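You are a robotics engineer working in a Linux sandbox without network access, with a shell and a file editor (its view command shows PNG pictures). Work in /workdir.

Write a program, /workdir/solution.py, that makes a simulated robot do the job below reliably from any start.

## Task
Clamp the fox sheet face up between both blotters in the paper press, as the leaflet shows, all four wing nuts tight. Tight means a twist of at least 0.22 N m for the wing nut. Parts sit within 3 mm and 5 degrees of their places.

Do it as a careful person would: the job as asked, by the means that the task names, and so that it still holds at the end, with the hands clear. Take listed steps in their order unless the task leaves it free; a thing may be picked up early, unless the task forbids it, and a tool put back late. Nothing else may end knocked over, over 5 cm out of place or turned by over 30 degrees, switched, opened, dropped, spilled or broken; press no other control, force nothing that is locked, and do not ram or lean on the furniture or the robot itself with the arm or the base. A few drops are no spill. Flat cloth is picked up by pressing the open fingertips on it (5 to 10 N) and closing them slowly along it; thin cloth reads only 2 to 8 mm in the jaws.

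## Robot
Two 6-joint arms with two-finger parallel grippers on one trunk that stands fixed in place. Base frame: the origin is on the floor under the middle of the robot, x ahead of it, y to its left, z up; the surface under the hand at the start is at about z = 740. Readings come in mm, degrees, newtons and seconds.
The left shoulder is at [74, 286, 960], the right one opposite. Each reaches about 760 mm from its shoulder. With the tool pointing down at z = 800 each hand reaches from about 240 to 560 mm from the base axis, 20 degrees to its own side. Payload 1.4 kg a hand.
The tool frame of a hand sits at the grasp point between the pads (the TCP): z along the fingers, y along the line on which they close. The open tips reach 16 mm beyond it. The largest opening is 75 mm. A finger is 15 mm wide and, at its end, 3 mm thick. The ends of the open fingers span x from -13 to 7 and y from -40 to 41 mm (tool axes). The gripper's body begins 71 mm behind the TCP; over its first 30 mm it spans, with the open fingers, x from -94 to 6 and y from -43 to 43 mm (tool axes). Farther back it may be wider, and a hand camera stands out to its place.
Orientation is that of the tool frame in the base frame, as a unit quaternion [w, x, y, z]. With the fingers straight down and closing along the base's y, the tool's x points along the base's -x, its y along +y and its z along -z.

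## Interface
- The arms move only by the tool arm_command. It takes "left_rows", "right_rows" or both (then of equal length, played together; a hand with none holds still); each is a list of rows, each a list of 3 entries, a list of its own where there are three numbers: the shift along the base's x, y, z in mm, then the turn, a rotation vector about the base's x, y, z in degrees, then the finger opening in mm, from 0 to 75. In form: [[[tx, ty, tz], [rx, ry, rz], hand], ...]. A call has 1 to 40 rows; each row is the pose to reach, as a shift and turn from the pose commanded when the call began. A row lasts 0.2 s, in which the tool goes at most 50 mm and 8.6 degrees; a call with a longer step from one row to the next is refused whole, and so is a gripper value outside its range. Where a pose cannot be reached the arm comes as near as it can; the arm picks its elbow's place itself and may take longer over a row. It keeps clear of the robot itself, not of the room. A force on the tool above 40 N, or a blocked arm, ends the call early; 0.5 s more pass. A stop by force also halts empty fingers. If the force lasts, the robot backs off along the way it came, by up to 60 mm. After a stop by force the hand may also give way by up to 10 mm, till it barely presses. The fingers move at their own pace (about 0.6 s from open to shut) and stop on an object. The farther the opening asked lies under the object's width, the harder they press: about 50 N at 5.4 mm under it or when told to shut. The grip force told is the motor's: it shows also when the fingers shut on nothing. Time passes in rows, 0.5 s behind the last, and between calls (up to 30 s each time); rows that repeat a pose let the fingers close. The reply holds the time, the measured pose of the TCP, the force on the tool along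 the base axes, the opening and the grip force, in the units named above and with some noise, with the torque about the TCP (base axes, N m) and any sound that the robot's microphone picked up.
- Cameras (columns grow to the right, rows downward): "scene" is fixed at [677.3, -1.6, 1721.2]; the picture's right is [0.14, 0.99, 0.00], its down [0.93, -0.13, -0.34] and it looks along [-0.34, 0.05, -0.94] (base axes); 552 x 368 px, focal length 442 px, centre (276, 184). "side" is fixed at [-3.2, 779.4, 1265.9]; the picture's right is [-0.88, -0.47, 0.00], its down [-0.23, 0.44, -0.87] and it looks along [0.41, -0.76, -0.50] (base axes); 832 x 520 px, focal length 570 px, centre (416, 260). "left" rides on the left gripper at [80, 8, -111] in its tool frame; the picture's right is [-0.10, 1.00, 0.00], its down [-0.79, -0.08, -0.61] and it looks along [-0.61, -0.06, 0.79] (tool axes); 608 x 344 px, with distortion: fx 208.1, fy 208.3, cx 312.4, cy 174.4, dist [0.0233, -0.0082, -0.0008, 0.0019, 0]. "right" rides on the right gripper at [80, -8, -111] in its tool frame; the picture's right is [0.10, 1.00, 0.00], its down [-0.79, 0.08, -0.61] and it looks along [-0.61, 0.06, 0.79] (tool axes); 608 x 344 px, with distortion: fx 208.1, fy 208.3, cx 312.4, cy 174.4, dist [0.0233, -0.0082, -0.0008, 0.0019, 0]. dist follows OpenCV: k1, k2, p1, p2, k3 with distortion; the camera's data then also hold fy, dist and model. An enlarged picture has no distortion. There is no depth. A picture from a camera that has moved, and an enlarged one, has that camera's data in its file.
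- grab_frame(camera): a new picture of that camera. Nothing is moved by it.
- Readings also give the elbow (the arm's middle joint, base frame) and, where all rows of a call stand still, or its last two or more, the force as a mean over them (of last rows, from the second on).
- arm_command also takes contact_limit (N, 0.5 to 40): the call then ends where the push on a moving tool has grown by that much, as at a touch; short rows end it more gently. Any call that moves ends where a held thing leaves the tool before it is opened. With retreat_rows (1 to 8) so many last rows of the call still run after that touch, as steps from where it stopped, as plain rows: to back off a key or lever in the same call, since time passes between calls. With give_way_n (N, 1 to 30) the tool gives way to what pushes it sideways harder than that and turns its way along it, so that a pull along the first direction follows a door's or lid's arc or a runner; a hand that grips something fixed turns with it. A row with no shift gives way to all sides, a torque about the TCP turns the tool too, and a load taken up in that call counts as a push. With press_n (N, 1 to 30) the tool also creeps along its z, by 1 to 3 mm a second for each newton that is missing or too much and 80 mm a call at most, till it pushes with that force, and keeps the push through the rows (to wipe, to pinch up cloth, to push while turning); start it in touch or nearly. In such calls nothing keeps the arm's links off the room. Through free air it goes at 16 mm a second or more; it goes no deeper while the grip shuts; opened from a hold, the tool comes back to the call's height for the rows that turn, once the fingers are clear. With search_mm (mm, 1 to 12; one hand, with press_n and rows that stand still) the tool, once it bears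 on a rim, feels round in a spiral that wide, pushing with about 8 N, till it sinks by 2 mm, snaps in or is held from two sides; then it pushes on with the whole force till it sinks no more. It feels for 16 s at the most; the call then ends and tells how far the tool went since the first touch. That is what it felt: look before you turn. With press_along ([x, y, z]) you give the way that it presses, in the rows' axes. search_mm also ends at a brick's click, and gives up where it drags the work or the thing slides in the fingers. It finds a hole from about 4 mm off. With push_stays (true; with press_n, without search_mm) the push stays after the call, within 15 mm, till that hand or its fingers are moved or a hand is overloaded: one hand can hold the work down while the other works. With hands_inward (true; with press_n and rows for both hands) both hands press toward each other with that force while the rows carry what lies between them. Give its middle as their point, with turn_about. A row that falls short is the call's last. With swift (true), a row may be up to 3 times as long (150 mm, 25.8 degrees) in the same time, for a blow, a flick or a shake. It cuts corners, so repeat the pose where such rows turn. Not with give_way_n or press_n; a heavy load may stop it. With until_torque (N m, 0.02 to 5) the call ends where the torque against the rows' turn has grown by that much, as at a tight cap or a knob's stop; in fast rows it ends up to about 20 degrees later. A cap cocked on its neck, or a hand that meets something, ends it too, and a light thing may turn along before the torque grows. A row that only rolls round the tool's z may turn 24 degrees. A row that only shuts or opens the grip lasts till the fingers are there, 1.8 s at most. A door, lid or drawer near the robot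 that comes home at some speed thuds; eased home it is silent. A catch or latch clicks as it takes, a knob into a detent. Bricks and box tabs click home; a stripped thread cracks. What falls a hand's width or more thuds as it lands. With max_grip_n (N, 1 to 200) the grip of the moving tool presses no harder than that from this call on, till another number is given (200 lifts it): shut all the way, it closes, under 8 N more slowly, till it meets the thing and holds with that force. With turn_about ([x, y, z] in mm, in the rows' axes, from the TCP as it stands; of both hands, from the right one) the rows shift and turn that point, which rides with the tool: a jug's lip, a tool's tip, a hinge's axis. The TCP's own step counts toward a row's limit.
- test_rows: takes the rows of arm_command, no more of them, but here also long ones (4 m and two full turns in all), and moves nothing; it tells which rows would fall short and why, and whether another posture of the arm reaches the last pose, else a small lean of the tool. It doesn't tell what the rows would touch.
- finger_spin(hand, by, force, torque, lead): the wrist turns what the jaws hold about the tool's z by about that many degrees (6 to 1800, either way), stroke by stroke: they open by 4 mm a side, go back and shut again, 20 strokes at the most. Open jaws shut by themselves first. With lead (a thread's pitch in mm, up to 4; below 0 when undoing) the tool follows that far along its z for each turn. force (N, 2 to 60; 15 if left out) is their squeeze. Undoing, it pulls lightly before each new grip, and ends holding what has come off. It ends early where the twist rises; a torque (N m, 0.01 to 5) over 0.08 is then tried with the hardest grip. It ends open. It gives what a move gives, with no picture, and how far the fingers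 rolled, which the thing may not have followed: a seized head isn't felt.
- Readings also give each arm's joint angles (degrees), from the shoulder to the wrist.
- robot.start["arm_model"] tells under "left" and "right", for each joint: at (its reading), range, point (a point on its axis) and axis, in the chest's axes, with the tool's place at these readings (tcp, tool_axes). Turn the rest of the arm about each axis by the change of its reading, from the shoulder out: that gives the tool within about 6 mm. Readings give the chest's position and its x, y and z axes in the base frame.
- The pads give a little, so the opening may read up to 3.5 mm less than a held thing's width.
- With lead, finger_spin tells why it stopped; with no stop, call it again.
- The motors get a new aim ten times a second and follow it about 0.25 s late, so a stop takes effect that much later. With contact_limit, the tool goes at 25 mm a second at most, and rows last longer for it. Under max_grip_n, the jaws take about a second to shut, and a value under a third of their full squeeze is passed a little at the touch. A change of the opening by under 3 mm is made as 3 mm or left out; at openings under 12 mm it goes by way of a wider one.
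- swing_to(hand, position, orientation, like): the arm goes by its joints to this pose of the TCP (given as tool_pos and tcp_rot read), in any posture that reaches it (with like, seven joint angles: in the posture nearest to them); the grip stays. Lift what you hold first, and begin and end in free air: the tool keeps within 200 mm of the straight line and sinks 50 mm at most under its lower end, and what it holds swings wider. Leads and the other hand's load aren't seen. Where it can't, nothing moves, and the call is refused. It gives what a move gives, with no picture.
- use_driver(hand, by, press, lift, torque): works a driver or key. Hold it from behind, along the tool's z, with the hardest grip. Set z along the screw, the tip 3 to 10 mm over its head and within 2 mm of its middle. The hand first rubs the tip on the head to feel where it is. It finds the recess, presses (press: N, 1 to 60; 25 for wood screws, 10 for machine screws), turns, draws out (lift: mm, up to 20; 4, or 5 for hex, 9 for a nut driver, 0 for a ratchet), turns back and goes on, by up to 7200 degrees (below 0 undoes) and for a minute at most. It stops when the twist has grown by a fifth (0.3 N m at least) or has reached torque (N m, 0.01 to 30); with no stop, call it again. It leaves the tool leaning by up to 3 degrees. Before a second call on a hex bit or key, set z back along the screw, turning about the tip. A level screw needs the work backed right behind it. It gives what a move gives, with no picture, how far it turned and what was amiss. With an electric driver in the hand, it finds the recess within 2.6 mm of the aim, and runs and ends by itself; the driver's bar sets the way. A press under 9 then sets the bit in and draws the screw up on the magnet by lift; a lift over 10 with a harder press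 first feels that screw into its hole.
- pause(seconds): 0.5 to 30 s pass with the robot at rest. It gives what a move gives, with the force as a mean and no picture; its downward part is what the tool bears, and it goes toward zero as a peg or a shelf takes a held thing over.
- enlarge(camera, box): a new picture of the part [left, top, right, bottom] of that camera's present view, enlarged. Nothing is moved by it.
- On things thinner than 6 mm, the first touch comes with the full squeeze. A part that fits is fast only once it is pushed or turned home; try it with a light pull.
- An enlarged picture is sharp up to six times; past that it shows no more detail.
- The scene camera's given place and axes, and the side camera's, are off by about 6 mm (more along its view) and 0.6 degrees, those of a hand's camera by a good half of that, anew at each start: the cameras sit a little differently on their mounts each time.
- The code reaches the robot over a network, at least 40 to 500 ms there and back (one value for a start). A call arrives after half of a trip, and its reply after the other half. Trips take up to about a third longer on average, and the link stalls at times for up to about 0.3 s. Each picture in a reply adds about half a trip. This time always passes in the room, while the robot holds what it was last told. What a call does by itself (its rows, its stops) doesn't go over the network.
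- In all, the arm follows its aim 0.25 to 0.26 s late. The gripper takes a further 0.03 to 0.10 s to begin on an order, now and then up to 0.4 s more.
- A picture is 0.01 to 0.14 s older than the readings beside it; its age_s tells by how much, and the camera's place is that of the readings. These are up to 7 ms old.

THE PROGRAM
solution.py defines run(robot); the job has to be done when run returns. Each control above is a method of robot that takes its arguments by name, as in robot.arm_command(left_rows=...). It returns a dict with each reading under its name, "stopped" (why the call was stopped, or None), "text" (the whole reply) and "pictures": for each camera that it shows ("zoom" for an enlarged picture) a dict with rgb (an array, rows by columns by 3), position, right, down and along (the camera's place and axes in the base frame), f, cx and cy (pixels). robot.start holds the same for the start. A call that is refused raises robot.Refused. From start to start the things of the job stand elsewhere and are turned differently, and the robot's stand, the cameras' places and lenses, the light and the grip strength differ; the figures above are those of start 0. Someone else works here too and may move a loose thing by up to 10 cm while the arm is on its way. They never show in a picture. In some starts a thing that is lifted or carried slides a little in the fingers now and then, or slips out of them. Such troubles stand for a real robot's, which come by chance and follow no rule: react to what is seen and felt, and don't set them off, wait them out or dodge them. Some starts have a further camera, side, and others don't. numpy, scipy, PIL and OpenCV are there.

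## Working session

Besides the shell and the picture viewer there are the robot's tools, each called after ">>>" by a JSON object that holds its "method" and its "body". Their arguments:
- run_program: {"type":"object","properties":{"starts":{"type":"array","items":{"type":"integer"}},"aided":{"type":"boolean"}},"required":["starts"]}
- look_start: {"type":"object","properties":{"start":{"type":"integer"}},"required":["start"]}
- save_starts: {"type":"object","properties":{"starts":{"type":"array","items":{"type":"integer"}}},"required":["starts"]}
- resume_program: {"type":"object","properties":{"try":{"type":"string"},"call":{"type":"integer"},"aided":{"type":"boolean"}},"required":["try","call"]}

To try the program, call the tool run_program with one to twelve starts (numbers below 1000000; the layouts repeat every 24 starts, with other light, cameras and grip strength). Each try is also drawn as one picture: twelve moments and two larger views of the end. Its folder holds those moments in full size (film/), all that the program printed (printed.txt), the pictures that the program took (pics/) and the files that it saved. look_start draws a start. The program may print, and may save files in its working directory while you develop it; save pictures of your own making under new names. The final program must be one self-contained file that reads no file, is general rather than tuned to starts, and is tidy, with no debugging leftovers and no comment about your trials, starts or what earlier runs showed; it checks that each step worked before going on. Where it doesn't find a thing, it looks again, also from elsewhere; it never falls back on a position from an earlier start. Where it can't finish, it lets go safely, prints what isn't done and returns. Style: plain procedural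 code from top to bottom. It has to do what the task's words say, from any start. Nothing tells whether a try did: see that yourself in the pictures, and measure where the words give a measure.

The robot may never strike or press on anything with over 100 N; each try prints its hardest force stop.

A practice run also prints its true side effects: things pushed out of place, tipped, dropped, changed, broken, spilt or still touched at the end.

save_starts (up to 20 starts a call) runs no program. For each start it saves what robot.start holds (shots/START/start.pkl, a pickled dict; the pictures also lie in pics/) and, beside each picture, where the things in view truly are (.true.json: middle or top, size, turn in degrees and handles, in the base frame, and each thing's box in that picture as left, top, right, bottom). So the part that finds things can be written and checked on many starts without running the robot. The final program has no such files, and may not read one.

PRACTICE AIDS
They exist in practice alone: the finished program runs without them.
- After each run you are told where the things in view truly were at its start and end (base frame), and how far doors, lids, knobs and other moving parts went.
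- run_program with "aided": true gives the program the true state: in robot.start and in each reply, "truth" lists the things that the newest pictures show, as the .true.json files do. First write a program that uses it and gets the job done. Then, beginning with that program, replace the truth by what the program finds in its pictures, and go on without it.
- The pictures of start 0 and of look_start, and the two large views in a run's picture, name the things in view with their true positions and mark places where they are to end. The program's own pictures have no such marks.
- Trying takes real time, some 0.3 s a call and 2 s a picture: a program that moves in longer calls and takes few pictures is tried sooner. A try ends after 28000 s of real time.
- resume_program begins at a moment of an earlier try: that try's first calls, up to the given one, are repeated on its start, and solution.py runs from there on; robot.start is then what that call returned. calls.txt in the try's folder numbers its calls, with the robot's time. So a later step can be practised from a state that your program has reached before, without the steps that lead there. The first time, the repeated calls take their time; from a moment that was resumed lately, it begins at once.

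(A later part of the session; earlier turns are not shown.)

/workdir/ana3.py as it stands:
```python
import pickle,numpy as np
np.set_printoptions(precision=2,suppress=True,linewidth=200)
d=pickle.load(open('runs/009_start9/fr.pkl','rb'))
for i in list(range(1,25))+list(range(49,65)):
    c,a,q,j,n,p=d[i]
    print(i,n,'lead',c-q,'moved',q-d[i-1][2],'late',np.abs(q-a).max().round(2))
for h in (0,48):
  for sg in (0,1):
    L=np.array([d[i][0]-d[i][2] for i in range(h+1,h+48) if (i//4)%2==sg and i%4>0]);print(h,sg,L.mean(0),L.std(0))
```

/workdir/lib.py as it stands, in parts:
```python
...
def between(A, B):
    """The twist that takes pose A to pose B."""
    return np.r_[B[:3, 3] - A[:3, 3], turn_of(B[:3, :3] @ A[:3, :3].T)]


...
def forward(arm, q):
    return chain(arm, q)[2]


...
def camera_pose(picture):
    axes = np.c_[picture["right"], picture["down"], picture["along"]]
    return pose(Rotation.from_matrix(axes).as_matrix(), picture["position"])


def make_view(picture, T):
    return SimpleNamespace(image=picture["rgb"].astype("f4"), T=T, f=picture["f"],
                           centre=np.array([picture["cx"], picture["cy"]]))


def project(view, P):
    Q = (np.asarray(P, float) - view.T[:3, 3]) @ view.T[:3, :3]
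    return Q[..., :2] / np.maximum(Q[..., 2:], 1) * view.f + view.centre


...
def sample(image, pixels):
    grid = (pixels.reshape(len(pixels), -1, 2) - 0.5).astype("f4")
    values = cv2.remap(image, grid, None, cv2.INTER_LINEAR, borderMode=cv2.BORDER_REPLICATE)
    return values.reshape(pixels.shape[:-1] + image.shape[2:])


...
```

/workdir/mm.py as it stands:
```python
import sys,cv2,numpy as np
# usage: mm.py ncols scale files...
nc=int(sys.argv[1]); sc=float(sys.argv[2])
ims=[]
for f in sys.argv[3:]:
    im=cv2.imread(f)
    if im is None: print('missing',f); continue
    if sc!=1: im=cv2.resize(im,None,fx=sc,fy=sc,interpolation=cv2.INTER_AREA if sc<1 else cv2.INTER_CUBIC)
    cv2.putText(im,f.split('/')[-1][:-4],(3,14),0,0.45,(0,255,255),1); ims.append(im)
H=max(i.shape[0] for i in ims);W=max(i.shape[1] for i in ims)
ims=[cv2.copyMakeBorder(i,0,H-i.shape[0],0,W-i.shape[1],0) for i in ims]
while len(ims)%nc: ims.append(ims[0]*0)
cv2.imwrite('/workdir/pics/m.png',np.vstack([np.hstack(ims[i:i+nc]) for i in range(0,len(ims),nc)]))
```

```bash
cd /workdir && cat >> ana3.py <<'EOF'
from lib import *
d0,_=pickle.load(open('runs/008_start9/state_cal.pkl','rb'));arm=d0['arms'][0]
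print()
for h in (0,48):
  for sg in (0,1):
    I=[i for i in range(h+1,h+48) if (i//4)%2==sg and i%4>0]
    E=np.array([between(forward(arm,d[i][0]),forward(arm,d[i][2])) for i in I]);print(h,sg,E.mean(0),E.std(0))
    print('    by reading',np.mean([d[i][3][[0,1,3,4,5,6]] for i in I],0))
for i in range(49,65):
    c,a,q,j,n,p=d[i];print(i,n,'dc',c-d[i-1][0],'dj',(j-d[i-1][3])[[0,1,3,4,5,6]],'dp cmd',(forward(arm,c)-forward(arm,d[i-1][0]))[:3,3],'dp',p-d[i-1][5])
EOF
python3 ana3.py | tail -25
```

```text
0 0 [-4.82  1.84 -6.29  0.4   1.52  0.43] [0.8  0.54 0.59 0.08 0.16 0.15]
    by reading [  1.83  32.29  92.48  50.79  87.73 -19.27]
0 1 [ 3.69 -2.17  4.01 -0.32 -1.07 -0.59] [0.73 0.76 0.73 0.1  0.19 0.1 ]
    by reading [  1.48  32.41  93.46  51.08  87.97 -18.91]
48 0 [-2.12  4.14 -6.38  1.12  0.85  0.45] [0.81 0.87 1.35 0.19 0.21 0.15]
    by reading [ 41.16  41.49  79.68  55.31  87.41 -60.7 ]
48 1 [ 0.92 -4.03  4.42 -0.83 -0.47 -0.56] [0.52 0.9  1.11 0.13 0.16 0.16]
    by reading [ 41.01  41.56  80.87  55.74  87.73 -60.4 ]
49 1 dc [-0.24 -0.33 -0.14 -0.27 -0.05 -0.08] dj [ 0.3 -0.1 -0.6  0.   0.1 -0.1] dp cmd [ 0.89 -3.27  2.9 ] dp [ 1.6 -4.2  2.7]
50 1 dc [-0.12 -0.21 -0.21 -0.19 -0.17 -0.21] dj [ 0.1 -0.5  0.  -0.6 -0.3 -0.2] dp cmd [ 1.1  -2.68  2.25] dp [ 2.  -4.1  3.8]
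51 1 dc [-0.34 -0.18 -0.3  -0.05 -0.15 -0.21] dj [ 0.4 -0.1  0.   0.   0.   0. ] dp cmd [-0.05 -3.87  2.46] dp [-1.9 -2.4  0.2]
52 1 dc [0.46 1.22 1.24 0.97 0.79 0.82] dj [-0.2  0.1  0.1  0.7  0.1  0. ] dp cmd [ -7.21  13.61 -13.22] dp [-1.4  4.4 -0.9]
53 1 dc [0.05 0.05 0.1  0.07 0.34 0.03] dj [ 0.   0.   0.7 -0.1  0.2  0.1] dp cmd [ 0.13  1.7  -0.5 ] dp [-2.3  2.8 -2.6]
54 1 dc [0.15 0.05 0.23 0.04 0.05 0.06] dj [-0.1  0.   0.1  0.1  0.1  0. ] dp cmd [-0.53  2.05 -1.21] dp [-0.1  1.1 -0.3]
55 1 dc [0.12 0.21 0.29 0.12 0.12 0.29] dj [0.  0.  0.  0.3 0.2 0.4] dp cmd [-1.46  2.7  -2.48] dp [-1.1  1.8 -0.4]
56 3 dc [-0.49 -1.13 -1.52 -0.92 -0.61 -0.84] dj [ 0.1 -0.1 -0.2 -0.7 -0.1 -0.3] dp cmd [  8.52 -14.16  13.45] dp [ 2.7 -4.2  1.8]
57 3 dc [-0.09 -0.11 -0.19 -0.2  -0.18 -0.2 ] dj [ 0.1  0.  -0.9  0.   0.   0. ] dp cmd [ 0.95 -2.38  1.45] dp [ 3.  -3.9  3.5]
58 3 dc [-0.1  -0.28 -0.12 -0.32 -0.19 -0.13] dj [ 0.   0.  -0.3 -0.1 -0.3 -0.6] dp cmd [ 1.21 -2.75  2.42] dp [ 1.8 -2.1  1.3]
59 3 dc [-0.09 -0.19 -0.15 -0.23 -0.19 -0.04] dj [ 0.1 -0.4  0.  -0.9 -0.2  0. ] dp cmd [ 0.89 -2.38  1.9 ] dp [ 2.8 -4.   2.6]
60 3 dc [0.51 1.08 1.53 0.91 0.9  0.85] dj [-0.2  0.   1.4  0.4  0.4  0.2] dp cmd [ -7.59  14.82 -13.51] dp [-5.7  8.6 -5.8]
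61 3 dc [0.08 0.17 0.17 0.23 0.15 0.25] dj [-0.1  0.1  0.2  0.5  0.2  0.5] dp cmd [-1.29  2.38 -1.73] dp [-2.1  2.9 -0.8]
62 3 dc [0.1  0.14 0.2  0.17 0.07 0.34] dj [ 0.   0.   0.3  0.4 -0.1  0. ] dp cmd [-1.36  2.19 -1.7 ] dp [-2.2  2.5 -1.2]
63 3 dc [0.25 0.3  0.14 0.33 0.29 0.34] dj [-0.2  0.2  0.2  0.   0.4  0.6] dp cmd [-0.82  4.06 -2.32] dp [-0.4  2.9 -2.2]
64 1 dc [-0.37 -1.38 -1.24 -0.83 -0.64 -0.63] dj [ 0.1 -0.1 -0.5 -0.5 -0.1 -0.2] dp cmd [  7.84 -12.48  14.03] dp [ 3.3 -4.5  2.9]
```

```bash
cd /workdir && cat > map1.py <<'EOF'
from lib import *
import sys
def start_view(s):
    st=pickle.load(open(f'shots/{s}/start.pkl','rb'));p=st['pictures']['scene'];return make_view(p,camera_pose(p))
if __name__=='__main__':
  for s in map(int,sys.argv[1:]):
    v=start_view(s)
    g=np.stack(np.meshgrid(np.arange(230,780,2.),np.arange(-520,720,2.),[752.],indexing='ij'),-1)[:,:,0]
    cv2.imwrite(f'pics/t{s}.png',sample(v.image,project(v,g))[:,:,::-1])
EOF
python3 map1.py 1 3 6 10 11 16 20 22 && python3 mm.py 2 1 pics/t{1,3,6,10,11,16,20,22}.png
```

```text
[ WARN:0@0.234] global loadsave.cpp:1063 imwrite_ Unsupported depth image for selected encoder is fallbacked to CV_8U.
```

View /workdir/pics/m.png

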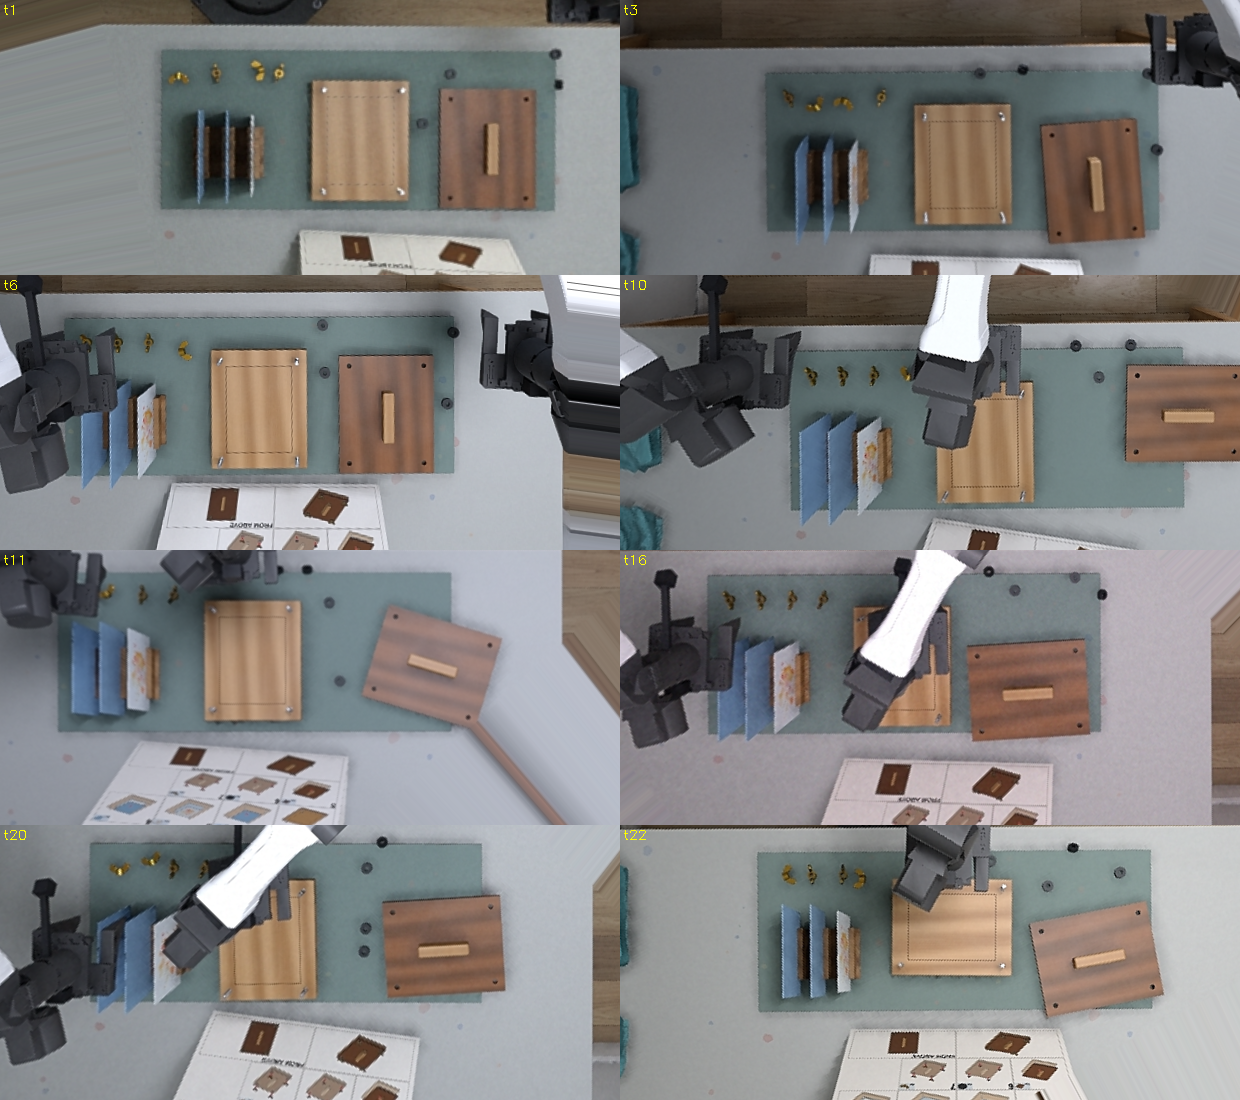

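```bash
cd /workdir && python3 - <<'EOF'
import json
for s in (1,3,6,7,10):
    t=json.load(open(f'shots/{s}/pics/000_scene.true.json'))['things']
    for x in t:
        if x['name'] in('blotter','fox sheet','sheet holder','leaflet') or x['tilt']: print(s,x['name'],x['centre'],x['size'],x['yaw'],x['tilt'],x['foot_top_z'])
EOF
python3 - <<'EOF'
import cv2
im=cv2.imread('/workdir/shots/6/pics/000_side.png');print(im.shape)
cv2.imwrite('/workdir/pics/m.png',cv2.resize(im[120:420,150:600],None,fx=2.4,fy=2.4,interpolation=cv2.INTER_CUBIC))
EOF
```

```text
1 blotter [533.0, -58.0, 815.0] [124.0, 166.0, 2.0] 90.0 92 [753.0, 877.0]
1 fox sheet [533.0, -11.0, 805.0] [105.0, 148.0, 1.0] -90.0 88 [753.0, 858.0]
1 blotter [533.0, -108.0, 815.0] [124.0, 166.0, 2.0] 90.0 92 [753.0, 877.0]
1 spacer washer [394.0, 600.0, 749.0] [22.0, 22.0, 8.0] 162.0 37 [737.0, 761.0]
1 wing nut [370.0, 0.0, 756.0] [39.0, 16.0, 21.0] 20.0 90 [748.0, 764.0]
1 wing nut [387.0, -160.0, 756.0] [39.0, 16.0, 21.0] 90.0 90 [748.0, 764.0]
3 blotter [583.0, -108.0, 815.0] [124.0, 166.0, 2.0] 90.0 92 [753.0, 877.0]
3 fox sheet [583.0, -61.0, 805.0] [105.0, 148.0, 1.0] -90.0 88 [753.0, 858.0]
3 blotter [583.0, -158.0, 815.0] [124.0, 166.0, 2.0] 90.0 92 [753.0, 877.0]
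3 spacer washer [374.0, 273.0, 750.0] [22.0, 22.0, 8.0] 17.0 40 [738.0, 762.0]
3 wing nut [438.0, -86.0, 756.0] [39.0, 16.0, 21.0] 70.0 90 [748.0, 764.0]
3 wing nut [441.0, -143.0, 756.0] [39.0, 16.0, 21.0] -55.0 90 [748.0, 764.0]
6 blotter [533.0, -258.0, 815.0] [124.0, 166.0, 2.0] 90.0 92 [753.0, 877.0]
6 fox sheet [533.0, -211.0, 805.0] [105.0, 148.0, 1.0] -90.0 88 [753.0, 858.0]
6 blotter [533.0, -308.0, 815.0] [124.0, 166.0, 2.0] 90.0 92 [753.0, 877.0]
6 wing nut [394.0, -150.0, 756.0] [39.0, 16.0, 21.0] -165.0 90 [748.0, 764.0]
6 sheet holder [533.0, -260.0, 762.0] [140.0, 100.0, 28.0] -90.0 0 [748.0, 776.0]
7 blotter [533.0, -158.0, 815.0] [124.0, 166.0, 2.0] 90.0 92 [753.0, 877.0]
7 fox sheet [533.0, -111.0, 805.0] [105.0, 148.0, 1.0] -90.0 88 [753.0, 858.0]
7 blotter [533.0, -208.0, 815.0] [124.0, 166.0, 2.0] 90.0 92 [753.0, 877.0]
7 spacer washer [324.0, 112.0, 750.0] [22.0, 22.0, 8.0] 152.0 44 [737.0, 763.0]
7 spacer washer [440.0, 502.0, 749.0] [22.0, 22.0, 8.0] 115.0 30 [738.0, 759.0]
7 wing nut [365.0, -194.0, 756.0] [39.0, 16.0, 21.0] -120.0 90 [748.0, 764.0]
7 wing nut [364.0, -240.0, 756.0] [39.0, 16.0, 21.0] -21.0 90 [748.0, 764.0]
10 blotter [583.0, -58.0, 815.0] [124.0, 166.0, 2.0] 90.0 92 [753.0, 877.0]
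10 fox sheet [583.0, -11.0, 805.0] [105.0, 148.0, 1.0] -90.0 88 [753.0, 858.0]
10 blotter [583.0, -108.0, 815.0] [124.0, 166.0, 2.0] 90.0 92 [753.0, 877.0]
10 press plate [507.0, 597.0, 767.0] [190.0, 236.0, 38.0] -2.0 4 [740.0, 794.0]
10 spacer washer [372.0, 381.0, 749.0] [22.0, 22.0, 8.0] -172.0 33 [739.0, 759.0]
10 spacer washer [372.0, 491.0, 749.0] [22.0, 22.0, 8.0] 144.0 31 [738.0, 760.0]
10 wing nut [425.0, 49.0, 756.0] [39.0, 16.0, 21.0] -112.0 90 [748.0, 764.0]
10 sheet holder [583.0, -60.0, 762.0] [140.0, 100.0, 28.0] -90.0 0 [748.0, 776.0]
(520, 832, 3)
```

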